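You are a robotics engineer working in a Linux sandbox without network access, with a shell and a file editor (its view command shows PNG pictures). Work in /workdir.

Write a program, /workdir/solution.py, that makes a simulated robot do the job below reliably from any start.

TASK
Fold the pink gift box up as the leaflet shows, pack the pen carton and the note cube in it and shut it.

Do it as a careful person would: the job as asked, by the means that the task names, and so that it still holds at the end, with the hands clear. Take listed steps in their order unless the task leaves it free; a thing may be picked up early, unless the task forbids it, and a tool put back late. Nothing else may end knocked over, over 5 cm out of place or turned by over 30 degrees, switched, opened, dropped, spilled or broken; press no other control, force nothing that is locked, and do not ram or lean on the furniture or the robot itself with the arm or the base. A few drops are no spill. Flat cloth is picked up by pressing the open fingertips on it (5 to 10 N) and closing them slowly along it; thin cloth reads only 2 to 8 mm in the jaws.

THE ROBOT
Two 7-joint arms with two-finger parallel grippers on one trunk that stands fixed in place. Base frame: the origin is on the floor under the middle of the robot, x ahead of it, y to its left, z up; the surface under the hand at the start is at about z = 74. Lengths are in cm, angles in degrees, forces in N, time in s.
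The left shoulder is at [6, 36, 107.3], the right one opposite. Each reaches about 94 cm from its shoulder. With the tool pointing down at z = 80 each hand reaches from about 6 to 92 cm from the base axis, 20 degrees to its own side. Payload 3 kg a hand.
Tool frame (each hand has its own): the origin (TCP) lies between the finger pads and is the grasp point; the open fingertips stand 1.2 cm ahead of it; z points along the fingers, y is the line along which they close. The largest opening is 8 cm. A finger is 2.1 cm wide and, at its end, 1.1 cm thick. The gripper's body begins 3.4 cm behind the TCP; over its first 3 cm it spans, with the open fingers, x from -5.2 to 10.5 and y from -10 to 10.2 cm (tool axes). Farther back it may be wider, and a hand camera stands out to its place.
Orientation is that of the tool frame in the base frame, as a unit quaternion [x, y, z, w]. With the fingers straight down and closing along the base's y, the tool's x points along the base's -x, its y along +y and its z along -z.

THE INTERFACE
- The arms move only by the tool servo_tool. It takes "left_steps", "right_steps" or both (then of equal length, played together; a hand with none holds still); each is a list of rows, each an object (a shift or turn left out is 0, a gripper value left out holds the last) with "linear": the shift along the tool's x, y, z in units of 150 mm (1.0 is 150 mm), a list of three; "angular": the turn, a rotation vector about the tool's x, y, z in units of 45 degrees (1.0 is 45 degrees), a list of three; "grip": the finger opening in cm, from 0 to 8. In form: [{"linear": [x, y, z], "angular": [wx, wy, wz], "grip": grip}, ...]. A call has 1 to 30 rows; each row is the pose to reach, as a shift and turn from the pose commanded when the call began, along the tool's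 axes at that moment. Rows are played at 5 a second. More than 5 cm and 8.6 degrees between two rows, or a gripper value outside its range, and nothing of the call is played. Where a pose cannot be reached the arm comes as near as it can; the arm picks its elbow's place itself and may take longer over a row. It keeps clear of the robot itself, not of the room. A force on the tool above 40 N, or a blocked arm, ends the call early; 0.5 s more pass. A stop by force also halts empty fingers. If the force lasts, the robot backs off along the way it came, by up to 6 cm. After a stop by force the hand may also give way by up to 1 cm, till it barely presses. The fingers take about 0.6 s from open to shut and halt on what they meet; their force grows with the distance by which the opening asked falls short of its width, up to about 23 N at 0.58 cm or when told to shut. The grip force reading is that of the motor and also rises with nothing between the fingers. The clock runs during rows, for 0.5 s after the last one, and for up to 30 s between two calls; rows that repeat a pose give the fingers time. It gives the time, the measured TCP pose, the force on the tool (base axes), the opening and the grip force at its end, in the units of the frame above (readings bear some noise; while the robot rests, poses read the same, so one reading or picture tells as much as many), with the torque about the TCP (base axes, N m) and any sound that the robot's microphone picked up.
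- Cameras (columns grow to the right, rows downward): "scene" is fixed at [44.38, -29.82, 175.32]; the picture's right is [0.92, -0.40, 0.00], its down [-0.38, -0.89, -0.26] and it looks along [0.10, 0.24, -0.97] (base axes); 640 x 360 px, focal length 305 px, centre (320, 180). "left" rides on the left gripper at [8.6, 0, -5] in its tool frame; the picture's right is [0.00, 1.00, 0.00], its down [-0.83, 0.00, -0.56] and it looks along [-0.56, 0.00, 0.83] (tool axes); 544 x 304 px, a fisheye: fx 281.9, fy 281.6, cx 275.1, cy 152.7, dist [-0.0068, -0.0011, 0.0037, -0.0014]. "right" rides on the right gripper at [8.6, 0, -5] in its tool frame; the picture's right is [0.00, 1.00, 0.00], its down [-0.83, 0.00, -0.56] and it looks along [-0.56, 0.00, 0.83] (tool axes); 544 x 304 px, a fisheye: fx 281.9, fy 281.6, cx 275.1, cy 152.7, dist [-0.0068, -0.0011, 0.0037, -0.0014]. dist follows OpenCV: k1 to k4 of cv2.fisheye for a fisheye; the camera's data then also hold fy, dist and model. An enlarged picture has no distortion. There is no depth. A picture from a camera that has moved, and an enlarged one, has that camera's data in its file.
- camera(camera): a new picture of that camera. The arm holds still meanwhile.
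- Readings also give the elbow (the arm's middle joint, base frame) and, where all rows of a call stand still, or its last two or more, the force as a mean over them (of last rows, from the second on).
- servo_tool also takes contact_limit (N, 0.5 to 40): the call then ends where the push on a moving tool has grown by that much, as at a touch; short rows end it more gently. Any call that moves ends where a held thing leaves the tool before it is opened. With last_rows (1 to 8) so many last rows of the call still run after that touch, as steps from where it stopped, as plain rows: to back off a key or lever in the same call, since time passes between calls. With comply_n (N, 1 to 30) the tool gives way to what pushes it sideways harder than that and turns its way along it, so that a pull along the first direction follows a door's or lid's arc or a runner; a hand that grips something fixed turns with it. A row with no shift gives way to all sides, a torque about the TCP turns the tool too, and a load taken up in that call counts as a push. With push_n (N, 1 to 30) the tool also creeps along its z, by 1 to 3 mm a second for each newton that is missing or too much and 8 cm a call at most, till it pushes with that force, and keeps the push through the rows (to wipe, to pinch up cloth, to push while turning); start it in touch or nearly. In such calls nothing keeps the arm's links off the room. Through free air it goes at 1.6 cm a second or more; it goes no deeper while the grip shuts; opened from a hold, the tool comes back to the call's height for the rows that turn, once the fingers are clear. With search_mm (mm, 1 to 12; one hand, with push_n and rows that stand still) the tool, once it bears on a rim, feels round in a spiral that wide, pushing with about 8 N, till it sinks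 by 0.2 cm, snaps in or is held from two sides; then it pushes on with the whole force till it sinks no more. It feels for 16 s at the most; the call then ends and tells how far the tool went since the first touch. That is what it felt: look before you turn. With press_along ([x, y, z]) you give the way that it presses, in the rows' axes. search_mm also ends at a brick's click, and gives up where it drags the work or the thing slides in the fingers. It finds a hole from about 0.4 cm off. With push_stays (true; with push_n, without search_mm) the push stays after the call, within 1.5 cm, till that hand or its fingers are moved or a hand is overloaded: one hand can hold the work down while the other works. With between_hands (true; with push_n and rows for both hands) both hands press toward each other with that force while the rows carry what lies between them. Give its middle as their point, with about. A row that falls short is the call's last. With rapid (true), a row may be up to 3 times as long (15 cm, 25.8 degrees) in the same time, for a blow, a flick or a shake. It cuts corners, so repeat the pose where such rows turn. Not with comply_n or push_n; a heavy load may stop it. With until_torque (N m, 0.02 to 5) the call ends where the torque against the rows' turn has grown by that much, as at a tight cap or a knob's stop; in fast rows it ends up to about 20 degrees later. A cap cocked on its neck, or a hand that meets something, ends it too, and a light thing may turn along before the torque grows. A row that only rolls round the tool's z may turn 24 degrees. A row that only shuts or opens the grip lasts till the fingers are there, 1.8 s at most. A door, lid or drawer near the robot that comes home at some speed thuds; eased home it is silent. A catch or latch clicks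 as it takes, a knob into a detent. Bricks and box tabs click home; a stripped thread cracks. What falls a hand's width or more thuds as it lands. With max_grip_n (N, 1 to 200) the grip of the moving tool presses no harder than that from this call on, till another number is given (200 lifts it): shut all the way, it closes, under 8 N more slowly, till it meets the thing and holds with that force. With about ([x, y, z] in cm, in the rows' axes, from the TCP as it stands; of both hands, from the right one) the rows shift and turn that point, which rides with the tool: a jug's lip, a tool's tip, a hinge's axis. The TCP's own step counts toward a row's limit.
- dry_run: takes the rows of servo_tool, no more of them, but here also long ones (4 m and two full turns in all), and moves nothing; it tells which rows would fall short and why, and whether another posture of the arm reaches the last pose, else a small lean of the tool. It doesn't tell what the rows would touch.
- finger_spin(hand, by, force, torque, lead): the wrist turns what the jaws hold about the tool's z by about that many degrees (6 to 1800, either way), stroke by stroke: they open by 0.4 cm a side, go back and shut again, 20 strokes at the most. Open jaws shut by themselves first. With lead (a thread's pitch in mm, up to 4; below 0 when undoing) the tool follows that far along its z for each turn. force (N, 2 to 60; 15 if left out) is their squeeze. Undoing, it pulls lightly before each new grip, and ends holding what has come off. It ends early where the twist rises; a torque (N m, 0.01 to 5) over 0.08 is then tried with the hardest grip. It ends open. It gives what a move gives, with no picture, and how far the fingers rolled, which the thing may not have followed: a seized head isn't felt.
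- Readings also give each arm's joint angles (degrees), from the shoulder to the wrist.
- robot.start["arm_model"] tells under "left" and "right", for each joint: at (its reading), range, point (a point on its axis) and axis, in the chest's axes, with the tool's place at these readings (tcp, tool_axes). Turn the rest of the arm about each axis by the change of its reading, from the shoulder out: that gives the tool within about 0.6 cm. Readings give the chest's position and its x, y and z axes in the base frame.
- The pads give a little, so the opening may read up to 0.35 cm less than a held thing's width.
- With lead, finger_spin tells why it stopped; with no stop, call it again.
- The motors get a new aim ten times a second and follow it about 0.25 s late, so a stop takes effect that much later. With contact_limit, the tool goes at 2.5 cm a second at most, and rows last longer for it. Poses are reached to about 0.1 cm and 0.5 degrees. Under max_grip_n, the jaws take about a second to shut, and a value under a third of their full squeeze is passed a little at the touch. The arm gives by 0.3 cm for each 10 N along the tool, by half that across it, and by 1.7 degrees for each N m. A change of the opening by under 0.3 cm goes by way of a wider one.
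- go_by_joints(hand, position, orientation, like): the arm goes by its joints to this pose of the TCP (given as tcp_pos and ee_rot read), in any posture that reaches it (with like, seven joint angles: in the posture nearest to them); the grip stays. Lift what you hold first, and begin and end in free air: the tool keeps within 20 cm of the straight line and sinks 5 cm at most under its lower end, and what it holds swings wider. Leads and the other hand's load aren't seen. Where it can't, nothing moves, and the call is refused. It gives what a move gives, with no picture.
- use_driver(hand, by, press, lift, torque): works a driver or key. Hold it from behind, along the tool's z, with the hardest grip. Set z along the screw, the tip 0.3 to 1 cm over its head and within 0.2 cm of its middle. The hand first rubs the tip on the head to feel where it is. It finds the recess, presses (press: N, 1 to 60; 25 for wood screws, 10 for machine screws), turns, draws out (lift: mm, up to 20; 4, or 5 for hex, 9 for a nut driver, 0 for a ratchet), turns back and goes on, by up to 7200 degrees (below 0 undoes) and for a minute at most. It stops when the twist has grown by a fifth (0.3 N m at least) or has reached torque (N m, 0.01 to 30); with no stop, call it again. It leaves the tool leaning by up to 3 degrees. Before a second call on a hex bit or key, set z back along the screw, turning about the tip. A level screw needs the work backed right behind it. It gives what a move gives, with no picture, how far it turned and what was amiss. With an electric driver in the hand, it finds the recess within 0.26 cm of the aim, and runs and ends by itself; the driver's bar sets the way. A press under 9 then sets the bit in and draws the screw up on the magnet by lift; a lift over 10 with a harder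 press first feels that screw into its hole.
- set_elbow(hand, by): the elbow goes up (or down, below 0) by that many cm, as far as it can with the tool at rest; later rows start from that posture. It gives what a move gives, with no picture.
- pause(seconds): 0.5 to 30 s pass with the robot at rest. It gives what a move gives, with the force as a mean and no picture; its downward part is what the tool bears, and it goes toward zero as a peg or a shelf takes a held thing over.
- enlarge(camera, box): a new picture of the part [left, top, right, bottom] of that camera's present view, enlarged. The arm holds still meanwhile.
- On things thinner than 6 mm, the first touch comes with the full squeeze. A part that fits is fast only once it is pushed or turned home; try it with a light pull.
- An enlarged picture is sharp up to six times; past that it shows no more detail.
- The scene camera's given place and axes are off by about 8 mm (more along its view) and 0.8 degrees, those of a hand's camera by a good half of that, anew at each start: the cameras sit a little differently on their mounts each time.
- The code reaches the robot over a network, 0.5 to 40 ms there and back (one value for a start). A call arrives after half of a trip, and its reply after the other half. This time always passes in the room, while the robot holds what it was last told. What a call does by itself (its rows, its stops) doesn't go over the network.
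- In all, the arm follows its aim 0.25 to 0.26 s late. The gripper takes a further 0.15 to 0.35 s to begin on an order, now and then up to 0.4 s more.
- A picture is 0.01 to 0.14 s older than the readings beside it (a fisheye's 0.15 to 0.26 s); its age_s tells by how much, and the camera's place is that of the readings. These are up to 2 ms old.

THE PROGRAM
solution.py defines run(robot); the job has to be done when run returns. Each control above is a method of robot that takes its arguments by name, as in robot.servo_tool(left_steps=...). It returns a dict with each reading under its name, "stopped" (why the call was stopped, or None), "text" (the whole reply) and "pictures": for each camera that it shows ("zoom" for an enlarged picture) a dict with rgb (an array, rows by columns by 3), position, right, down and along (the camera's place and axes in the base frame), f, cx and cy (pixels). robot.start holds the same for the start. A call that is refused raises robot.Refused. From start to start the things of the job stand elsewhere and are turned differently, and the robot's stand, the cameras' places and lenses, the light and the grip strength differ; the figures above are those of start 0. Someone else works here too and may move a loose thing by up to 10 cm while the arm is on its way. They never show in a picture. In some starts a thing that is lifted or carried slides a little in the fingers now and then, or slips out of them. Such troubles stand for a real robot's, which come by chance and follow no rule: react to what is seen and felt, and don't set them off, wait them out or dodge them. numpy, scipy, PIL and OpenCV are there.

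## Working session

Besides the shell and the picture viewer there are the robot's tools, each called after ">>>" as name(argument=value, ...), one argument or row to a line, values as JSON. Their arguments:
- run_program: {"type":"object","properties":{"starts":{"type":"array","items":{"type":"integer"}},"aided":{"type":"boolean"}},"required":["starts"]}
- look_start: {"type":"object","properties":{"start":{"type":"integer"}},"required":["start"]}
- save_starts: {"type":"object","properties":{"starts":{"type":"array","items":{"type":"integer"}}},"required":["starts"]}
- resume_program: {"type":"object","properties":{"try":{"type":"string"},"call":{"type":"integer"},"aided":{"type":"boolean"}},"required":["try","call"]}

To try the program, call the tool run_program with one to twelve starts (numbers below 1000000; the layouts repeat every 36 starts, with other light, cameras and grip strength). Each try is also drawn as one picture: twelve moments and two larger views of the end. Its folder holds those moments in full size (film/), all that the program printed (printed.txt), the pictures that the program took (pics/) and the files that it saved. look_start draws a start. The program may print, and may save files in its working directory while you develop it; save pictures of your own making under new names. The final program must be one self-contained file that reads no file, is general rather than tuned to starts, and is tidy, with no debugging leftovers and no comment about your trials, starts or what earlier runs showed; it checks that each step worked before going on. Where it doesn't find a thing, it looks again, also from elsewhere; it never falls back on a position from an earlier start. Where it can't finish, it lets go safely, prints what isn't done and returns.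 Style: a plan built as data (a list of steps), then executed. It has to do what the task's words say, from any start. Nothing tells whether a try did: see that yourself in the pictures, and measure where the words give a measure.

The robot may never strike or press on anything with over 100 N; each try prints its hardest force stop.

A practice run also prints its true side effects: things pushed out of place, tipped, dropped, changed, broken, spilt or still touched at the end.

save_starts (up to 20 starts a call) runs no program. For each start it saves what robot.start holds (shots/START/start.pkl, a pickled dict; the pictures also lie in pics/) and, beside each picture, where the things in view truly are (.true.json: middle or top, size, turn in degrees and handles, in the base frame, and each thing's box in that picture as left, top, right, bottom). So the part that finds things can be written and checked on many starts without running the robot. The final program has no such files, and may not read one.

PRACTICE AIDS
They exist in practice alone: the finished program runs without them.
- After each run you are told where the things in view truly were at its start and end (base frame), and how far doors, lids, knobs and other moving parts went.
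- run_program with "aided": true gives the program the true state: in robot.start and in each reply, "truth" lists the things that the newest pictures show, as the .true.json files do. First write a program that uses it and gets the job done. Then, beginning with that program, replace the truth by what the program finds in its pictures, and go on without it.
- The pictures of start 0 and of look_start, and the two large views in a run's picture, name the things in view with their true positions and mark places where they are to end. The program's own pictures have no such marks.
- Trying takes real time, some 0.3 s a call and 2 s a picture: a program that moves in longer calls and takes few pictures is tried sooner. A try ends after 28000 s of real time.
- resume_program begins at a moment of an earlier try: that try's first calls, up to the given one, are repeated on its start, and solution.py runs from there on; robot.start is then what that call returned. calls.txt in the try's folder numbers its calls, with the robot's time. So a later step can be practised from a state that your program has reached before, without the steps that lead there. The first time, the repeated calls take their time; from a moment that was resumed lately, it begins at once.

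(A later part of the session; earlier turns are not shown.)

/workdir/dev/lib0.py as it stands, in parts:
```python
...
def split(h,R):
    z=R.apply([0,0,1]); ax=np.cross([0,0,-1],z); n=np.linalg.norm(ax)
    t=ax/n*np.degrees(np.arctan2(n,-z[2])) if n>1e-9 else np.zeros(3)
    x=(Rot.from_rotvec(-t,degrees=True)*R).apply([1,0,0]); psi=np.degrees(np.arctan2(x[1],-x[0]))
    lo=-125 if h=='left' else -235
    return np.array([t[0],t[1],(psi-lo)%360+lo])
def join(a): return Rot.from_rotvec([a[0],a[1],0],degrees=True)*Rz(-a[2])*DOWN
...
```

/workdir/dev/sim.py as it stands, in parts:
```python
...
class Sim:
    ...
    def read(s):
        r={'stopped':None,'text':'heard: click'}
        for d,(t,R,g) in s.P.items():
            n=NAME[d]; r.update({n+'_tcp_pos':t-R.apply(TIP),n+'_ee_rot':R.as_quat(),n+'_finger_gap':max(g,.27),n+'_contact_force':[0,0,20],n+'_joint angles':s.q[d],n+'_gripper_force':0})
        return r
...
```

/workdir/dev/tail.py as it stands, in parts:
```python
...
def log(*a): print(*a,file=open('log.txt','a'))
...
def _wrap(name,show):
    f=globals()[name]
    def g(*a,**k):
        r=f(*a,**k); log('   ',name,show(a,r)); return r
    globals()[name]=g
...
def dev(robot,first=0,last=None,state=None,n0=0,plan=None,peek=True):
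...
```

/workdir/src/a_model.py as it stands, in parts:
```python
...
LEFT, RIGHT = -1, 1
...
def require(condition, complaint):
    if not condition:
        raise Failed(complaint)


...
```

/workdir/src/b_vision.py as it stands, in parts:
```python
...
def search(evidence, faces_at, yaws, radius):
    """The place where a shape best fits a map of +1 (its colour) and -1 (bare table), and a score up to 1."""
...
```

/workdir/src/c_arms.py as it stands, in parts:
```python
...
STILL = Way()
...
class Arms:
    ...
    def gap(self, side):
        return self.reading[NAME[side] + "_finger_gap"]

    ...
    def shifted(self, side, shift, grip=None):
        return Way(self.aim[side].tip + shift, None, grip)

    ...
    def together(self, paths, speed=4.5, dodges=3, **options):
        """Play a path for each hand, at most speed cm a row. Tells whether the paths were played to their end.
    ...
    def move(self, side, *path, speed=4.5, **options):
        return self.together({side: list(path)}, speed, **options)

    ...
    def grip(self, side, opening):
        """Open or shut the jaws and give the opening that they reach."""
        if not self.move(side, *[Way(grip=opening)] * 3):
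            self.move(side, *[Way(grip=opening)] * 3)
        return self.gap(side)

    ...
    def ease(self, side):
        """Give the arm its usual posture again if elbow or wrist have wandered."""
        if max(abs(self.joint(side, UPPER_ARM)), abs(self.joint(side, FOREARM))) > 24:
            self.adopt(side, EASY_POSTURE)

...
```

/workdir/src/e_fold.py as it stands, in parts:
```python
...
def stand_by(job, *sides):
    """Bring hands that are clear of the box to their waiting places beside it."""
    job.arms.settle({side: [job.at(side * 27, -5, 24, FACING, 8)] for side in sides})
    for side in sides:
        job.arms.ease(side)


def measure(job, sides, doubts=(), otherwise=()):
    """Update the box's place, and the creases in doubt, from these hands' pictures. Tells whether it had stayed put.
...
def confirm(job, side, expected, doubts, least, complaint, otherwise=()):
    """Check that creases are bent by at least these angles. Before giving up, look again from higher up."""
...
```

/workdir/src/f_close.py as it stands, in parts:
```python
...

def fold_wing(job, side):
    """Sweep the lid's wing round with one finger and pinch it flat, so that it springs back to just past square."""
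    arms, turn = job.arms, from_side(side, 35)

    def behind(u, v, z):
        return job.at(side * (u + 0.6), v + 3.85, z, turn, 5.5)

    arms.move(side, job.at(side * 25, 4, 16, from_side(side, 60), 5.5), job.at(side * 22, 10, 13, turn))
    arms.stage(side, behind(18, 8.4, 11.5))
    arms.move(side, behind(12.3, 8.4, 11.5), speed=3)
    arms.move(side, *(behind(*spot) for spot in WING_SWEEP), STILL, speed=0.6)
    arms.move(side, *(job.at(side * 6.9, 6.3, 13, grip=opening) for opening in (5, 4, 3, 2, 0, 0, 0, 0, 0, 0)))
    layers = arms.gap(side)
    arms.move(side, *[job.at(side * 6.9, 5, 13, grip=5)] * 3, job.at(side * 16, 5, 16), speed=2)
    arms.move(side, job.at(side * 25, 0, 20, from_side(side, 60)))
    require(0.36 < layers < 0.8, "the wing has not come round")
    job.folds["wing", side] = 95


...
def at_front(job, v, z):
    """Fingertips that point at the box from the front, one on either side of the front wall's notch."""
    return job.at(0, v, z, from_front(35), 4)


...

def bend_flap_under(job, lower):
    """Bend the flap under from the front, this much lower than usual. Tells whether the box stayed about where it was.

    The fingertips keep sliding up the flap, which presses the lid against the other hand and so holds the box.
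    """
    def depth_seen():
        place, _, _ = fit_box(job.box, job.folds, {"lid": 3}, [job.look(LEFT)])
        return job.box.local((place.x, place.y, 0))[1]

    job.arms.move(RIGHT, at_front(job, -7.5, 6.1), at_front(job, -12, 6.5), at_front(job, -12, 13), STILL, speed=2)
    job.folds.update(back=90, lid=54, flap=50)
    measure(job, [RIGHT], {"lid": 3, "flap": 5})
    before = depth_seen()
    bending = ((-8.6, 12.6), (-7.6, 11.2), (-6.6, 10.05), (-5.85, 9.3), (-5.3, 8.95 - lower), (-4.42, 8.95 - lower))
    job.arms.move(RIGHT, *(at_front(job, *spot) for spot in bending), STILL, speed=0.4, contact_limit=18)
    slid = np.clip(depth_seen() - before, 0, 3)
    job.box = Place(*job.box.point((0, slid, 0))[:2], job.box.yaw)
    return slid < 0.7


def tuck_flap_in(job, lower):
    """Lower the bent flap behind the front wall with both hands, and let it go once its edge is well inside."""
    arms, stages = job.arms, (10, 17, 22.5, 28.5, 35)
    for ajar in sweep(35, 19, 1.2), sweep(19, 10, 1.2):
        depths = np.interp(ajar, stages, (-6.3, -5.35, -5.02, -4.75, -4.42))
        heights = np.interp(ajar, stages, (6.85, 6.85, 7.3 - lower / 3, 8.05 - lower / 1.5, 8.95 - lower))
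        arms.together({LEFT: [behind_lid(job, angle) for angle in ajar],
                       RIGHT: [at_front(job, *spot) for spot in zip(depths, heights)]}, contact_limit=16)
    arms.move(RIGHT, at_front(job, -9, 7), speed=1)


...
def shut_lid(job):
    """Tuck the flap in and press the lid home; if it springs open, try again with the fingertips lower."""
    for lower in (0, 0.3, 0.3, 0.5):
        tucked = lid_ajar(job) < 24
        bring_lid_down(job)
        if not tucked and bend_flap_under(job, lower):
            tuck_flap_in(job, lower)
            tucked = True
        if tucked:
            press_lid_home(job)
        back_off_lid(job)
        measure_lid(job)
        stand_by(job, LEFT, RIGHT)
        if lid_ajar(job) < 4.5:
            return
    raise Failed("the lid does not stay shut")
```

>>> run_program(
  starts=[142,145,146,138],
  aided=true,
)

```text
start 142: the program ran to its end; ended at 711 s after 329 calls; force stops 0; side effects: none; picture: runs/108_start142/film.png
truly, at the start (base frame, cm): pink gift box middle [54.3, 9.6, 74.1], turned -85.0 degrees; pen carton middle [60.4, 41.7, 74.8], turned -156.0 degrees; pink gift box inside top [54.7, 9.6, 74.3], turned -85.0 degrees; note cube middle [70.4, -8.2, 75.2], turned -147.0 degrees; square bagged notepad middle [56.5, -54.0, 79.6], turned -90.0 degrees; small bagged notepad middle [52.5, -54.0, 78.4], turned -90.0 degrees; square bagged notepad middle [60.5, -54.0, 79.6], turned -90.0 degrees; small bagged notepad middle [48.5, -54.0, 78.4], turned -90.0 degrees; tall bagged notepad middle [64.5, -54.0, 81.2], turned -90.0 degrees; tall bagged notepad middle [68.5, -54.0, 81.2], turned -90.0 degrees; pack holder middle [58.5, -54.0, 75.2], turned -90.0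 degrees; pink gift box left inner wall middle [52.8, 28.2, 74.1], turned to 0.0 degrees (shut 90.0, open 0.0); pink gift box left wall top middle [53.0, 25.2, 74.1], turned to 0.0 degrees (shut 90.0, open 0.0); header sign middle [58.5, -42.5, 78.8], turned 0.0 degrees; pink gift box left outer wall middle [53.3, 22.1, 74.1], turned to -0.0 degrees (shut 90.0, open 0.0); pink gift box left front ear middle [44.8, 20.9, 74.1], turned to -0.0 degrees (shut 90.0, open 0.0)
truly, at the end (base frame, cm): pink gift box right wall top middle [54.0, -0.8, 79.7], turned to 80.5 degrees (shut 90.0, open 0.0); pink gift box left wall top middle [53.5, 18.2, 79.7], turned to 80.5 degrees (shut 90.0, open 0.0); pink gift box right outer wall middle [54.0, -1.2, 76.9], turned to 89.6 degrees (shut 90.0, open 0.0); pink gift box left outer wall middle [53.5, 18.5, 76.9], turned to 89.6 degrees (shut 90.0, open 0.0); pink gift box right inner wall middle [54.0, -0.5, 77.1], turned to 98.6 degrees (shut 90.0, open 0.0); pink gift box left inner wall middle [53.6, 17.8, 77.1], turned to 98.6 degrees (shut 90.0, open 0.0); pink gift box right lid wing middle [54.0, 0.2, 77.4], turned to 95.6 degrees (shut 90.0, open 0.0); header sign middle [58.5, -42.5, 78.8], turned 0.0 degrees; pink gift box lid middle [53.8, 8.7, 79.4], turned to 90.9 degrees (shut 90.0, open 0.0); pink gift box front wall middle [47.8, 8.5, 76.9], turned to 89.0 degrees (shut 90.0, open 0.0); sign holder middle [58.5, -42.5, 75.0], turned -90.0 degrees; pink gift box back wall middle [59.6, 8.8, 76.9], turned to 91.4 degrees (shut 90.0, open 0.0); square bagged notepad middle [56.5, -54.0, 79.6], turned -90.0 degrees; small bagged notepad middle [48.5, -54.0, 78.4], turned -90.0 degrees; small bagged notepad middle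 [52.5, -54.0, 78.4], turned -90.0 degrees; square bagged notepad middle [60.5, -54.0, 79.6], turned -90.0 degrees
truly, parts that move: pink gift box left inner wall turns from 90 (shut) to 0 (open) degrees: 0 at the start, 0 to 109.2 on the way, 98.6 at the end; pink gift box left wall top turns from 90 (shut) to 0 (open) degrees: 0 at the start, 0 to 95.8 on the way, 80.5 at the end; pink gift box left outer wall turns from 90 (shut) to 0 (open) degrees: -0 at the start, -0 to 90.1 on the way, 89.6 at the end; pink gift box left front ear turns from 90 (shut) to 0 (open) degrees: -0 at the start, -3.4 to 123.3 on the way, 89.5 at the end; pink gift box front wall turns from 90 (shut) to 0 (open) degrees: 0 at the start, 0 to 137 on the way, 89 at the end; pink gift box right front ear turns from 90 (shut) to 0 (open) degrees: -0 at the start, -3.4 to 143.4 on the way, 89.5 at the end; pink gift box right inner wall turns from 90 (shut) to 0 (open) degrees: 0 at the start, 0 to 109.2 on the way, 98.6 at the end; pink gift box left back ear turns from 90 (shut) to 0 (open) degrees: 0 at the start, -1.2 to 107.7 on the way, 89.5 at the end

start 145: the program ran to its end; ended at 749 s after 348 calls; force stops 0; side effects: none; picture: runs/108_start145/film.png
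truly, at the start (base frame, cm): pink gift box middle [61.4, 15.4, 74.1], turned -133.0 degrees; pen carton middle [57.4, 44.2, 74.8], turned -43.0 degrees; pink gift box inside top [61.7, 15.2, 74.3], turned -133.0 degrees; note cube middle [56.7, -11.3, 75.2], turned 112.0 degrees; pink gift box right back ear middle [59.5, 0.8, 74.1], turned to 0.0 degrees (shut 90.0, open 0.0); pink gift box right inner wall middle [48.8, 1.7, 74.1], turned to 0.0 degrees (shut 90.0, open 0.0); pink gift box right wall top middle [50.8, 3.9, 74.1], turned to 0.0 degrees (shut 90.0, open 0.0); pink gift box right outer wall middle [52.9, 6.2, 74.1], turned to -0.0 degrees (shut 90.0, open 0.0); pink gift box left front ear middle [63.4, 30.1, 74.1], turned to -0.0 degrees (shut 90.0, open 0.0); pink gift box right lid wing middle [66.9, -4.1, 74.1], turned to 0.0 degrees (shut 90.0, open 0.0); pink gift box front wall middle [55.1, 21.3, 74.1], turned to 0.0 degrees (shut 90.0, open 0.0); pink gift box right front ear middle [47.0, 12.3, 74.1], turned to -0.0 degrees (shut 90.0, open 0.0); pink gift box back wall middle [67.8, 9.6, 74.1], turned to -0.0 degrees (shut 90.0, open 0.0); pink gift box lid middle [74.1, 3.8, 74.1], turned to -0.0 degrees (shut 90.0, open 0.0); pink gift box left outer wall middle [70.0, 24.7, 74.1], turned to -0.0 degrees (shut 90.0, open 0.0); pink gift box left wall top middle [72.1, 27.0, 74.1], turned to 0.0 degrees (shut 90.0, open 0.0)
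truly, at the end (base frame, cm): pink gift box left wall top middle [54.7, 13.0, 79.7], turned to 81.4 degrees (shut 90.0, open 0.0); pink gift box right wall top middle [57.3, -5.8, 79.7], turned to 81.1 degrees (shut 90.0, open 0.0); pink gift box left outer wall middle [54.6, 13.3, 76.9], turned to 89.6 degrees (shut 90.0, open 0.0); pink gift box right outer wall middle [57.4, -6.2, 76.9], turned to 89.6 degrees (shut 90.0, open 0.0); pink gift box left inner wall middle [54.7, 12.6, 77.0], turned to 97.8 degrees (shut 90.0, open 0.0); pink gift box right inner wall middle [57.3, -5.5, 77.1], turned to 98.0 degrees (shut 90.0, open 0.0); pink gift box right lid wing middle [57.1, -4.6, 77.4], turned to 101.3 degrees (shut 90.0, open 0.0); header sign middle [63.5, -47.5, 78.8], turned 0.0 degrees; pink gift box lid middle [56.0, 3.6, 79.4], turned to 90.9 degrees (shut 90.0, open 0.0); pink gift box front wall middle [50.1, 2.8, 76.9], turned to 89.0 degrees (shut 90.0, open 0.0); pink gift box tuck flap middle [50.4, 2.8, 76.8], turned to 88.6 degrees (shut 90.0, open 0.0); sign holder middle [63.5, -47.5, 75.0], turned -90.0 degrees; pink gift box back wall middle [61.8, 4.4, 76.9], turned to 91.4 degrees (shut 90.0, open 0.0); square bagged notepad middle [61.5, -59.0, 79.6], turned -90.0 degrees; small bagged notepad middle [53.5, -59.0, 78.4], turned -90.0 degrees; small bagged notepad middle [57.5, -59.0, 78.4], turned -90.0 degrees
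truly, parts that move: pink gift box right back ear turns from 90 (shut) to 0 (open) degrees: 0 at the start, -3.9 to 135.5 on the way, 89.5 at the end; pink gift box right inner wall turns from 90 (shut) to 0 (open) degrees: 0 at the start, 0 to 107.6 on the way, 98 at the end; pink gift box right wall top turns from 90 (shut) to 0 (open) degrees: 0 at the start, -0.3 to 98.9 on the way, 81.1 at the end; pink gift box right outer wall turns from 90 (shut) to 0 (open) degrees: -0 at the start, -0 to 90.4 on the way, 89.6 at the end; pink gift box left front ear turns from 90 (shut) to 0 (open) degrees: -0 at the start, -7.3 to 118 on the way, 89.5 at the end; pink gift box right lid wing turns from 90 (shut) to 0 (open) degrees: 0 at the start, 0 to 172 on the way, 101.3 at the end; pink gift box front wall turns from 90 (shut) to 0 (open) degrees: 0 at the start, 0 to 139.7 on the way, 89 at the end; pink gift box right front ear turns from 90 (shut) to 0 (open) degrees: -0 at the start, -7.3 to 132.8 on the way, 89.5 at the end

start 146: the program ran to its end; ended at 854 s after 392 calls; force stops 0; side effects: none; picture: runs/108_start146/film.png
truly, at the start (base frame, cm): pink gift box middle [60.8, -9.7, 74.1], turned -23.0 degrees; pen carton middle [59.5, 21.8, 74.8], turned 34.0 degrees; pink gift box inside top [60.9, -9.4, 74.3], turned -23.0 degrees; note cube middle [47.5, -47.9, 75.2], turned 109.0 degrees; pink gift box left lid wing middle [57.5, 10.4, 74.1], turned to 0.0 degrees (shut 90.0, open 0.0); pink gift box left back ear middle [52.9, 2.8, 74.1], turned to 0.0 degrees (shut 90.0, open 0.0); pink gift box lid middle [67.4, 6.1, 74.1], turned to -0.0 degrees (shut 90.0, open 0.0); pink gift box tuck flap middle [70.5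, 13.6, 74.1], turned to -0.0 degrees (shut 90.0, open 0.0); pink gift box back wall middle [64.1, -1.7, 74.1], turned to -0.0 degrees (shut 90.0, open 0.0); pink gift box right front ear middle [68.7, -22.2, 74.1], turned to -0.0 degrees (shut 90.0, open 0.0); pink gift box left outer wall middle [49.1, -4.9, 74.1], turned to -0.0 degrees (shut 90.0, open 0.0); pink gift box front wall middle [57.5, -17.7, 74.1], turned to 0.0 degrees (shut 90.0, open 0.0); pink gift box left wall top middle [46.3, -3.7, 74.1], turned to 0.0 degrees (shut 90.0, open 0.0); header sign middle [58.5, -62.5, 78.8], turned 0.0 degrees; pink gift box left inner wall middle [43.5, -2.5, 74.1], turned to 0.0 degrees (shut 90.0, open 0.0); pink gift box right lid wing middle [77.3, 2.1, 74.1], turned to 0.0 degrees (shut 90.0, open 0.0)
truly, at the end (base frame, cm): pink gift box middle [65.5, 0.3, 74.1], turned -89.0 degrees; pen carton middle [62.7, 0.4, 75.1], turned -88.0 degrees; pink gift box tuck flap middle [59.8, 0.2, 85.9], turned to 53.5 degrees (shut 90.0, open 0.0); pink gift box front wall middle [59.4, 0.2, 76.9], turned to 87.6 degrees (shut 90.0, open 0.0); pink gift box lid middle [66.6, 0.4, 83.1], turned to 51.6 degrees (shut 90.0, open 0.0); pink gift box left lid wing middle [65.1, 8.8, 81.6], turned to 95.1 degrees (shut 90.0, open 0.0); pink gift box right lid wing middle [65.5, -8.2, 81.6], turned to 94.6 degrees (shut 90.0, open 0.0); pink gift box back wall middle [71.3, 0.5, 76.9], turned to 91.4 degrees (shut 90.0, open 0.0); pink gift box left wall top middle [65.3, 9.8, 79.7], turned to 81.4 degrees (shut 90.0, open 0.0); pink gift box right wall top middle [65.7, -9.2, 79.7], turned to 80.7 degrees (shut 90.0, open 0.0); pink gift box left inner wall middle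 [65.3, 9.5, 77.0], turned to 97.7 degrees (shut 90.0, open 0.0); pink gift box right inner wall middle [65.7, -8.8, 77.1], turned to 98.5 degrees (shut 90.0, open 0.0); pink gift box left outer wall middle [65.2, 10.2, 76.9], turned to 89.5 degrees (shut 90.0, open 0.0); pink gift box right outer wall middle [65.7, -9.5, 76.9], turned to 89.6 degrees (shut 90.0, open 0.0); leaflet middle [95.5, -9.9, 87.3], turned -95.0 degrees
truly, parts that move: pink gift box left lid wing turns from 90 (shut) to 0 (open) degrees: 0 at the start, 0 to 172 on the way, 95.1 at the end; pink gift box left back ear turns from 90 (shut) to 0 (open) degrees: 0 at the start, -1.2 to 106.8 on the way, 89.5 at the end; pink gift box lid turns from 90 (shut) to 0 (open) degrees: -0 at the start, -70.3 to 84.5 on the way, 51.6 at the end; pink gift box tuck flap turns from 90 (shut) to 0 (open) degrees: -0 at the start, -0 to 96 on the way, 53.5 at the end; pink gift box back wall turns from 90 (shut) to 0 (open) degrees: -0 at the start, -0 to 137.1 on the way, 91.4 at the end; pink gift box right front ear turns from 90 (shut) to 0 (open) degrees: -0 at the start, -8.1 to 147.1 on the way, 89.5 at the end; pink gift box left outer wall turns from 90 (shut) to 0 (open) degrees: -0 at the start, -0 to 90.2 on the way, 89.5 at the end; pink gift box front wall turns from 90 (shut) to 0 (open) degrees: 0 at the start, -0.1 to 140 on the way, 87.6 at the end
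FAILED shut the lid a pose is out of the arm's reach

start 138: the program ran to its end; ended at 841 s after 388 calls; force stops 0; side effects: none; picture: runs/108_start138/film.png
truly, at the start (base frame, cm): pink gift box middle [39.9, 9.7, 74.1], turned -99.0 degrees; pen carton middle [51.0, 39.9, 74.8], turned 87.0 degrees; pink gift box inside top [40.3, 9.6, 74.3], turned -99.0 degrees; note cube middle [50.2, -28.3, 75.2], turned -79.0 degrees; leaflet middle [86.2, 3.2, 87.3], turned -88.0 degrees; pink gift box right lid wing middle [55.4, -3.5, 74.1], turned to 0.0 degrees (shut 90.0, open 0.0); pink gift box tuck flap middle [64.9, 5.9, 74.1], turned to -0.0 degrees (shut 90.0, open 0.0); pink gift box left inner wall middle [42.7, 28.2, 74.1], turned to 0.0 degrees (shut 90.0, open 0.0); pink gift box lid middle [56.9, 7.1, 74.1], turned to -0.0 degrees (shut 90.0, open 0.0); pink gift box right back ear middle [46.5, -3.5, 74.1], turned to 0.0 degrees (shut 90.0, open 0.0); pink gift box left wall top middle [42.2, 25.2, 74.1], turned to 0.0 degrees (shut 90.0, open 0.0); pink gift box left back ear middle [50.1, 20.4, 74.1], turned to 0.0 degrees (shut 90.0, open 0.0); pink gift box left outer wall middle [41.8, 22.2, 74.1], turned to -0.0 degrees (shut 90.0, open 0.0); pink gift box back wall middle [48.5, 8.4, 74.1], turned to -0.0 degrees (shut 90.0, open 0.0); hook ticket middle [60.6, 65.0, 77.0], turned -90.0 degrees; pink gift box left lid wing middle [58.6, 17.7, 74.1], turned to 0.0 degrees (shut 90.0, open 0.0)
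truly, at the end (base frame, cm): pink gift box middle [58.3, 4.3, 74.1], turned -89.0 degrees; pen carton middle [55.7, 4.7, 75.1], turned 90.0 degrees; pink gift box inside top [58.7, 4.3, 74.3], turned -89.0 degrees; note cube middle [61.1, 4.5, 75.5], turned -90.0 degrees; pink gift box right lid wing middle [58.4, -4.2, 82.0], turned to 95.3 degrees (shut 90.0, open 0.0); pink gift box left wall top middle [58.3, 13.9, 79.7], turned to 81.3 degrees (shut 90.0, open 0.0); pink gift box right wall top middle [58.4, -5.2, 79.7], turned to 80.7 degrees (shut 90.0, open 0.0); pink gift box left front ear middle [54.8, 13.8, 76.9], turned to 89.5 degrees (shut 90.0, open 0.0); pink gift box right front ear middle [55.0, -5.2, 76.9], turned to 89.5 degrees (shut 90.0, open 0.0); pink gift box left outer wall middle [58.3, 14.2, 76.9], turned to 89.5 degrees (shut 90.0, open 0.0); pink gift box right outer wall middle [58.4, -5.5, 76.9], turned to 89.6 degrees (shut 90.0, open 0.0); pink gift box left inner wall middle [58.3, 13.5, 77.0], turned to 97.8 degrees (shut 90.0, open 0.0); pink gift box tuck flap middle [53.1, 4.3, 86.6], turned to 54.3 degrees (shut 90.0, open 0.0); pink gift box lid middle [59.8, 4.4, 83.4], turned to 47.8 degrees (shut 90.0, open 0.0); header sign middle [48.5, -47.5, 78.8], turned 0.0 degrees; sign holder middle [48.5, -47.5, 75.0], turned -90.0 degrees
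truly, parts that move: pink gift box right lid wing turns from 90 (shut) to 0 (open) degrees: 0 at the start, 0 to 172 on the way, 95.3 at the end; pink gift box tuck flap turns from 90 (shut) to 0 (open) degrees: -0 at the start, -0 to 96.9 on the way, 54.3 at the end; pink gift box left inner wall turns from 90 (shut) to 0 (open) degrees: 0 at the start, 0 to 109.9 on the way, 97.8 at the end; pink gift box lid turns from 90 (shut) to 0 (open) degrees: -0 at the start, -70.5 to 81.3 on the way, 47.8 at the end; pink gift box right back ear turns from 90 (shut) to 0 (open) degrees: 0 at the start, -4 to 134.8 on the way, 89.5 at the end; pink gift box left wall top turns from 90 (shut) to 0 (open) degrees: 0 at the start, -0.1 to 98.2 on the way, 81.3 at the end; pink gift box left back ear turns from 90 (shut) to 0 (open) degrees: 0 at the start, -1.1 to 109.2 on the way, 89.5 at the end; pink gift box left outer wall turns from 90 (shut) to 0 (open) degrees: -0 at the start, -0 to 90.3 on the way, 89.5 at the end
FAILED shut the lid the lid does not stay shut
```

```bash
cd /workdir; grep -H LAYERS runs/108_*/log.txt | tr '\n' ' '; echo; for n in 138 146; do echo "--- $n"; awk '/^== 34/{p=1} p' runs/108_start$n/log.txt | cut -c1-135 | head -42; done
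```

```text
runs/108_start138/log.txt:LAYERS 0.41 runs/108_start138/log.txt:LAYERS 0.5 runs/108_start142/log.txt:LAYERS 0.38 runs/108_start142/log.txt:LAYERS 0.46 runs/108_start145/log.txt:LAYERS 0.45 runs/108_start145/log.txt:LAYERS 0.41 runs/108_start146/log.txt:LAYERS 0.46 runs/108_start146/log.txt:LAYERS 0.4 
--- 138
== 34 shut the lid after call 314 t=660.1 box(49.1, 4.4, -90.0, 0) lbe=90 liw=98 llw=94 low=90 lwt=81 rbe=90 rfe=90 riw=98 rlw=96 row=9
  #315 l(0.0,15.8,25.1) g0.0 r(0.0,-13.8,7.1) g4.01 
  #316 l(-0.1,15.9,12.4) g0.0 r(0.1,-7.9,6.1) g4.01 l=-33 tf=56
  #317 r(-0.1,-6.2,5.7) g4.01 
  #318 l(0.1,2.1,8.9) F[1 3 4] g0.0 box(49.1, 4.5, -89.0, 0) bw=88 l=58 tf=47
  #319 r(-0.1,-12.0,13.2) g4.01 
    fit_box [49 4.4 -89.3] err [0 -0.1 -0.3] share 0.81 {'lid': 57, 'flap': 50}
    fit_box [48.9 4.4 -89.4] err [-0.1 -0.1 -0.4] share 0.65 {'lid': 57}
  #322 [lF[0 6 4]] r(-0.1,-4.7,8.9) F[0 -7 0] g4.01 box(49.6, 4.5, -90.0, 0) tf=97
    fit_box [49.5 4.5 -89.4] err [-0.1 0 0.6] share 0.67 {'lid': 57}
    bend_flap_under True
  #324 l(0.1,1.7,8.1) F[-3 4 17] g0.0 r(-0.0,-5.4,7.3) F[2 -5 4] g4.01 box(50.2, 4.4, -90.0, 0) fw=84 l=68 tf=91
  #325 l(0.1,1.6,8.0) g0.0 r(-0.1,-6.3,7.0) g3.95 TOUCH l=70 tf=72
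  #326 r(0.0,-8.9,7.0) g4.01 box(50.5, 4.3, -90.0, 0) tf=54
  #327 r(0.1,-8.8,4.0) g4.01 
  #328 l(0.1,0.8,7.0) F[1 0 2] g0.0 TOUCH box(50.2, 4.4, -90.0, 0) bw=91 l=78 tf=50
  #329 l(-0.0,0.7,6.8) F[1 0 3] g0.0 TOUCH tf=43
  #330 l(-0.0,0.7,6.6) F[-1 1 3] g0.0 TOUCH box(50.1, 4.5, -89.0, 0) l=81
  #331 r(0.1,-8.5,3.5) g4.01 TOUCH l=76 tf=54
  #332 l(0.0,7.2,22.3) g0.0 r(0.1,-15.0,11.0) g4.01 l=48
  #333 r(24.0,-12.1,20.1) g4.01 
  #334 l(0.1,7.2,22.3) g7.94 
    fit_box [50 4.4 -89.2] err [0.1 -0.1 -0.2] share 0.51 {'lid': 88}
    fit_box [50 4.4 -89.3] err [0.1 -0.1 -0.3] share 0.80 {'lid': 50}
    fit_box [49.9 4.4 -89.3] err [0 -0.1 -0.3] share 0.92 {'lid': 49}
    fit_box [49.9 4.4 -89.4] err [0 -0.1 -0.4] share 0.92 {'lid': 49}
  #337 l(-16.1,3.9,27.1) g7.94 
    measure_lid 49
  #338 l(-27.0,-5.1,24.2) g7.94 r(27.0,-5.1,24.0) g7.98 
  #339 l(-0.0,4.4,24.9) g0.02 r(-0.1,-14.1,6.9) g4.01 
  #340 l(-0.1,4.3,12.0) g0.02 r(-0.1,-7.9,6.1) g4.01 
  #341 r(0.0,-6.3,5.8) F[1 -1 2] g4.01 
  #342 l(0.0,2.0,8.8) g0.02 l=55
  #343 r(0.1,-12.2,13.1) g4.01 
    fit_box [50 4.4 -89.4] err [-0.1 -0.1 -0.4] share 0.78 {'lid': 57, 'flap': 54}
    fit_box [50 4.4 -89.3] err [-0.1 -0.1 -0.3] share 0.83 {'lid': 57}
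  #346 r(0.2,-4.5,8.8) g4.01 box(52.5, 4.4, -90.0, 0) l=64 tf=67
    fit_box [52.4 4.3 -89.5] err [-0.1 -0.1 0.5] share 0.76 {'lid': 66}
    bend_flap_under False
  #348 l(0.1,7.0,21.8) g0.02 r(0.1,-15.0,10.9) g4.01 l=48 tf=54
  #349 r(24.3,-12.1,20.1) g4.01 
  #350 l(0.1,7.0,21.8) g7.96 
--- 146
== 34 shut the lid after call 324 t=687.0 box(55.2, -0.1, -90.0, 0) lbe=90 lfe=90 liw=98 llw=95 low=90 lwt=81 rbe=90 rfe=90 riw=98 rlw=
  #325 l(0.0,15.8,25.0) g0.0 r(-0.0,-14.1,7.2) g3.96 
  #326 l(-0.0,16.0,12.2) g0.0 r(-0.0,-8.0,6.3) g3.96 l=-36 tf=61
  #327 r(-0.1,-6.2,5.8) g3.96 
  #328 l(0.1,2.0,9.0) F[2 2 4] g0.0 bw=89 l=57 tf=47
  #329 r(-0.0,-11.9,12.9) g3.96 
    fit_box [55.2 0.1 -89.4] err [0 0.1 0.6] share 0.82 {'lid': 57, 'flap': 50}
    fit_box [55.1 -0.2 -89.5] err [-0.1 -0.2 0.5] share 0.69 {'lid': 57}
  #332 [lF[0 5 4]] r(-0.1,-4.7,8.9) F[0 -8 -1] g3.96 box(55.9, 0.1, -90.0, 0) tf=96
    fit_box [55.8 -0.1 -89.4] err [-0.1 -0.2 0.6] share 0.68 {'lid': 57}
    bend_flap_under True
  #334 l(0.1,1.6,8.2) g0.0 r(-0.0,-5.6,7.3) F[1 -3 1] g3.95 TOUCH box(56.9, 0.1, -89.0, 0) fw=84 l=69 tf=80
  #335 l(-0.1,1.0,6.7) F[0 0 4] g0.0 r(-0.0,-6.1,6.8) g3.96 box(57.2, 0.2, -89.0, 0) l=84 tf=52
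  #336 r(-0.0,-8.9,6.9) g3.96 
  #337 r(-0.0,-8.9,3.9) g3.96 
  #338 l(0.0,0.5,6.4) F[1 1 5] g0.0 TOUCH bw=91 tf=40
  #339 l(-0.0,0.5,6.4) F[0 -2 7] g0.0 TOUCH 
  #340 l(0.0,0.5,6.4) F[0 -2 5] g0.0 TOUCH box(56.9, 0.2, -89.0, 0) 
  #341 [lF[0 0 8]] r(-0.0,-6.7,4.0) F[0 -3 0] g3.96 fw=88 tf=60
  #342 l(-0.1,7.1,21.7) g0.0 r(0.0,-14.8,11.0) g3.96 l=52 tf=53
  #343 r(24.1,-12.1,19.9) g3.96 
  #344 l(-0.1,7.1,21.7) g7.99 
    fit_box [57 0.1 -89.4] err [-0.1 -0.1 -0.4] share 0.50 {'lid': 88}
    fit_box [57 0.1 -89.3] err [-0.1 -0.1 -0.3] share 0.81 {'lid': 54}
    fit_box [57 0.1 -89.2] err [-0.1 -0.1 -0.2] share 0.87 {'lid': 53}
    fit_box [57 0.1 -89.1] err [-0.1 -0.1 -0.1] share 0.87 {'lid': 53}
  #347 l(-15.8,4.1,27.0) g7.99 
    measure_lid 53
  #348 l(-26.9,-4.8,24.2) g7.99 r(27.0,-5.0,23.9) g7.99 
  #349 l(-0.1,4.3,24.9) g0.01 r(-0.1,-13.8,7.0) g3.97 
  #350 l(0.0,3.9,11.8) g0.01 r(-0.0,-7.8,6.2) g3.97 
  #351 r(0.0,-6.3,5.7) g3.97 
  #352 l(-0.1,2.2,9.1) g0.01 
  #353 r(0.1,-12.0,13.1) g3.97 
    fit_box [57 0.3 -89.3] err [-0.1 0.1 -0.3] share 0.89 {'lid': 54, 'flap': 51}
    fit_box [56.9 0 -89.2] err [-0.2 -0.2 -0.2] share 0.69 {'lid': 55}
  #356 r(0.1,-4.5,8.8) g3.97 box(59.7, 0.3, -89.0, 0) l=63 tf=68
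    fit_box [59.2 0 -89.5] err [-0.5 -0.3 -0.5] share 0.40 {'lid': 64}
    bend_flap_under False
  #358 l(-0.0,7.1,22.0) g0.01 r(0.0,-15.0,11.2) g3.97 l=52 tf=54
  #359 r(24.0,-12.2,20.0) g3.97 
  #360 l(0.0,7.2,22.0) g8.01 
```

```bash
cd /workdir && cat > dev/cl.py <<'E'
import sys,re,glob
for d in sys.argv[1:]:
    try: t=open(d+'/log.txt').read()
    except: continue
    if '== 34' not in t: continue
    L=t[t.index('== 34'):].split('\n')
    bx=float(re.search(r'box\(([\d.]+)',L[0])[1]); x0=bx
    out=[];st={}
    calls=[l for l in L if re.match(r'[ !] #',l)]
    for i,l in enumerate(calls[:8]):
        m=re.search(r'box\(([\d.]+)',l)
        if m: bx=float(m[1])
        for k in('l','tf'):
            m=re.search(r' %s=(-?\d+)'%k,l)
            if m: st[k]=m[1]
        if i in(3,5,6,7):
            lf=re.search(r'\[lF\[(.*?)\]|l\([^)]*\) F\[(.*?)\]',l); rf=re.search(r'r\([^)]*\) F\[(.*?)\]',l)
            out.append(f"{bx-x0:.1f} l{st.get('l')} t{st.get('tf')} L{','.join((lf[1] or lf[2]).split()[1:]) if lf else '-'}"+(f" R{','.join(rf[1].split()[1:])}" if rf else '')+('T' if 'TOUCH' in l else ''))
    print(d[5:].replace('start',''),' | '.join(out),'n',t.count('measure_lid'))
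E
python3 dev/cl.py runs/10[1-58]_*
```

```text
105_54 0.0 l52 t48 L2,4 | -0.2 l50 t115 L4,4 R-5,0 | -0.2 l65 t118 L4,8 R-4,-3 | -0.2 l77 t99 L3,6 n 1
105_64 0.0 l53 t46 L1,4 | 0.0 l53 t112 L6,5 R-5,0 | 0.0 l66 t112 L3,10 R-4,-2 | 0.0 l79 t98 L2,3 n 1
105_66 0.0 l53 t48 L1,3 | 0.0 l50 t115 L3,5 R-5,0 | 0.0 l65 t115 L4,8 R-5,-2 | 0.0 l78 t99 L0,5 n 1
105_93 0.0 l52 t48 L3,3 | 0.0 l49 t113 L4,6 R-5,-1 | 0.0 l65 t113 L4,9 R-5,-3 | 0.0 l78 t98 L1,6 n 1
105_94 0.0 l55 tNone L2,2 | 0.0 l55 t113 L5,5 R-5,-1 | 0.0 l68 t113 L4,7 R-3,-4 | 0.0 l78 t98 L3,8 n 1
105_95 0.0 l55 t48 L-1,3 | 0.0 l52 t108 L5,5 R-6,-2 | 0.0 l68 t104 L4,6 R-5,-2 | 0.0 l80 t95 L-2,6 n 1
105_96 0.0 l53 t46 L2,3 | 0.0 l50 t112 L4,4 R-5,0 | 0.0 l66 t110 L3,9 R-4,-3 | 0.0 l75 t100 L-T n 1
105_97 0.0 l56 t46 L2,5 | 0.4 l56 t105 L6,4 R-7,1 | 1.2 l70 t100 L4,7 R-3,-1 | 1.2 l83 t95 L2,5 n 1
105_98 0.0 l54 t47 L1,4 | 0.0 l52 t111 L4,5 R-5,0 | 0.3 l66 t111 L3,7 R-4,-2 | 0.3 l80 t97 L2,6 n 1
105_99 0.0 l55 t46 L2,5 | 0.9 l59 t87 L5,3 R-8,0 | 1.6 l33 t49 L- | 1.6 l33 t49 L- n 2
108_138 0.0 l58 t47 L3,4 | 0.5 l58 t97 L6,4 R-7,0 | 1.1 l68 t91 L4,17 R-5,4 | 1.1 l70 t72 L-T n 4
108_142 -0.2 l55 t45 L1,5 | -0.2 l55 t110 L6,5 R-7,-1 | -0.2 l66 t115 L4,10 R-5,-3 | -0.2 l81 t96 L1,5 n 1
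108_145 0.0 l52 t47 L1,4 | 0.0 l49 t115 L4,6 R-5,-1 | 0.0 l65 t110 L4,7 R-4,-2 | 0.0 l79 t98 L1,6 n 1
108_146 0.0 l57 t47 L2,4 | 0.7 l57 t96 L5,4 R-8,-1 | 1.7 l69 t80 L- R-3,1T | 2.0 l84 t52 L0,4 n 3
```

```bash
cd /workdir && cat > dev/cl2.py <<'E'
import sys,re,numpy as np
for d in sys.argv[1:]:
    try: t=open(d+'/log.txt').read()
    except: continue
    if '== 34' not in t: continue
    i=t.index('== 34'); L=t[i:].split('\n')
    calls=[k for k,l in enumerate(L) if re.match(r'[ !] #',l)]
    def last(key,n):
        s=t[:i]+'\n'.join(L[:calls[n]+1]); return int(re.findall(r' %s=(-?\d+)'%key,s)[-1])
    fits=[l for l in L if 'fit_box' in l][:3]
    pre=[l for l in t[:i].split('\n') if 'fit_box' in l][-1]
    print(d[5:].replace('start',''),re.search(r'l\([^)]*\)',L[calls[3]])[0],'bw',last('bw',3),'l',last('l',3),'ajar',180-last('bw',3)-last('l',3),'-> bw',last('bw',5),'l',last('l',5),'t',last('tf',5),'meas',[re.search(r"'lid': (\d+)",f)[1] for f in fits],'err',re.search(r'err (\[.*?\])',pre)[1].split()[0],re.search(r'err (\[.*?\])',fits[0])[1].split()[0])
E
python3 dev/cl2.py runs/10[1-58]_*; ls -d runs/09[5-9]* runs/10[0-4]* | tr '\n' ' ' | cut -c1-600
```

```text
105_54 l(0.2,2.0,9.0) bw 91 l 52 ajar 37 -> bw 91 l 50 t 115 meas ['54', '53', '51'] err [0.1 [0
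105_64 l(0.1,2.1,9.0) bw 90 l 53 ajar 37 -> bw 90 l 53 t 112 meas ['55', '53', '52'] err [0.1 [0
105_66 l(-0.1,2.1,9.1) bw 91 l 53 ajar 36 -> bw 91 l 50 t 115 meas ['54', '53', '51'] err [0.1 [0.1
105_93 l(0.0,2.2,8.9) bw 91 l 52 ajar 37 -> bw 91 l 49 t 113 meas ['55', '53', '51'] err [0.1 [-0.1
105_94 l(-0.2,1.9,9.1) bw 89 l 55 ajar 36 -> bw 89 l 55 t 113 meas ['55', '55', '53'] err [0.1 [0
105_95 l(0.3,2.1,9.0) bw 88 l 55 ajar 37 -> bw 88 l 52 t 108 meas ['54', '53', '50'] err [0.1 [0.1
105_96 l(-0.1,2.2,9.0) bw 91 l 53 ajar 36 -> bw 91 l 50 t 112 meas ['55', '55', '52'] err [0 [-0.1
105_97 l(0.1,2.0,9.0) bw 89 l 56 ajar 35 -> bw 89 l 56 t 105 meas ['56', '55', '56'] err [0 [0.1
105_98 l(0.1,2.1,9.0) bw 90 l 54 ajar 36 -> bw 90 l 52 t 111 meas ['55', '53', '52'] err [0.2 [0.1
105_99 l(0.1,2.1,9.0) bw 89 l 55 ajar 36 -> bw 89 l 59 t 87 meas ['57', '56', '59'] err [0 [-0.1
108_138 l(0.1,2.1,8.9) bw 88 l 58 ajar 34 -> bw 88 l 58 t 97 meas ['57', '57', '57'] err [-0.1 [0
108_142 l(0.0,2.1,8.9) bw 90 l 55 ajar 35 -> bw 90 l 55 t 110 meas ['56', '55', '53'] err [-0.1 [0.1
108_145 l(0.0,2.3,8.9) bw 91 l 52 ajar 37 -> bw 91 l 49 t 115 meas ['55', '54', '51'] err [0 [0
108_146 l(0.1,2.0,9.0) bw 89 l 57 ajar 34 -> bw 89 l 57 t 96 meas ['57', '57', '57'] err [0.1 [0
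runs/095_start100 runs/095_start101 runs/095_start102 runs/095_start103 runs/095_start104 runs/095_start105 runs/095_start106 runs/095_start107 runs/095_start108 runs/095_start109 runs/095_start110 runs/095_start111 runs/096_start23 runs/096_start31 runs/096_start50 runs/096_start55 runs/096_start57 runs/096_start63 runs/097_start112 runs/097_start113 runs/097_start114 runs/097_start115 runs/097_start116 runs/097_start117 runs/097_start118 runs/097_start119 runs/097_start120 runs/097_start121 runs/097_start122 runs/097_start123 runs/098_start112 runs/098_start113 runs/098_start119 runs/098_sta
```

```bash
cd /workdir && python3 - <<'E'
p='src/f_close.py'; s=open(p).read()
def rep(a,b):
    global s
    assert s.count(a)==1,a; s=s.replace(a,b)
rep('''def fold_wing(job, side):
    """Sweep the lid's wing round with one finger and pinch it flat, so that it springs back to just past square."""
''','''def pinch_wing(job, side):
    """Sweep the lid's wing round with one finger and pinch it flat. Tells whether the jaws felt both layers."""
''')
rep('''    layers = arms.gap(side)
''','''    layers = arms.grip(side, 0) if arms.gap(side) > 0.8 else arms.gap(side)
''')
rep('''    require(0.36 < layers < 0.8, "the wing has not come round")
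    job.folds["wing", side] = 95
''','''    return 0.33 < layers < 0.8


def fold_wing(job, side):
    """Bend the wing so far that it springs back to just past square. Where the jaws leave a doubt, look at it."""
    wing = "wing", side
    if not any(pinch_wing(job, side) for _ in range(2)):
        stand_by(job, side)
        confirm(job, side, {wing: 95}, {wing: 5}, {wing: 75}, "the wing has not come round", [{wing: 0}])
    job.folds[wing] = 95
''')
rep('''def bend_flap_under(job, lower):
''','''def trim_lid(job):
    """Look at the lid and let it up if it is held too low for its flap to be bent with ease. Gives that rise in cm."""
    arms = job.arms
    arms.move(RIGHT, at_front(job, -7.5, 6.1), at_front(job, -12, 6.5), at_front(job, -12, 13), STILL, speed=2)
    job.folds.update(back=90, lid=54, flap=50)
    measure(job, [RIGHT], {"lid": 3, "flap": 5})
    excess = np.clip(job.folds["lid"] - 54, 0, 6)
    job.folds["lid"] -= excess
    rise = 0.125 * excess
    arms.move(LEFT, arms.shifted(LEFT, (0, 0, rise)), STILL)
    return rise


def bend_flap_under(job, lower):
''')
rep('''    job.arms.move(RIGHT, at_front(job, -7.5, 6.1), at_front(job, -12, 6.5), at_front(job, -12, 13), STILL, speed=2)
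    job.folds.update(back=90, lid=54, flap=50)
    measure(job, [RIGHT], {"lid": 3, "flap": 5})
    before = depth_seen()
''','''    before = depth_seen()
''')
rep('''    return slid < 0.7
''','''    return slid < 0.45
''')
rep('''def tuck_flap_in(job, lower):''','''def tuck_flap_in(job, lower, rise):''')
rep('''        arms.together({LEFT: [behind_lid(job, angle) for angle in ajar],
''','''        arms.together({LEFT: [behind_lid(job, angle, gap=0.85 * rise) for angle in ajar],
''')
rep('''        if not tucked and bend_flap_under(job, lower):
            tuck_flap_in(job, lower)
            tucked = True
''','''        if not tucked:
            rise = trim_lid(job)
            if bend_flap_under(job, lower):
                tuck_flap_in(job, lower, rise)
                tucked = True
''')
open(p,'w').write(s)
E
cat <<'E' | dev/b.sh
_bl=behind_lid
def behind_lid(job,ajar,gap=0.0): return _bl(job,ajar,gap-(0.25 if ajar<45 else 0))
_wrap('trim_lid',lambda a,r:round(r,2))
_pw=pinch_wing
def pinch_wing(job,side):
    r=_pw(job,side); log('    pinch_wing',r); return False
def run(robot): dev(robot,peek=False)
E
awk 'length>120{print FILENAME": "FNR": "length}' src/*.py
```

```text
(no output)
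```

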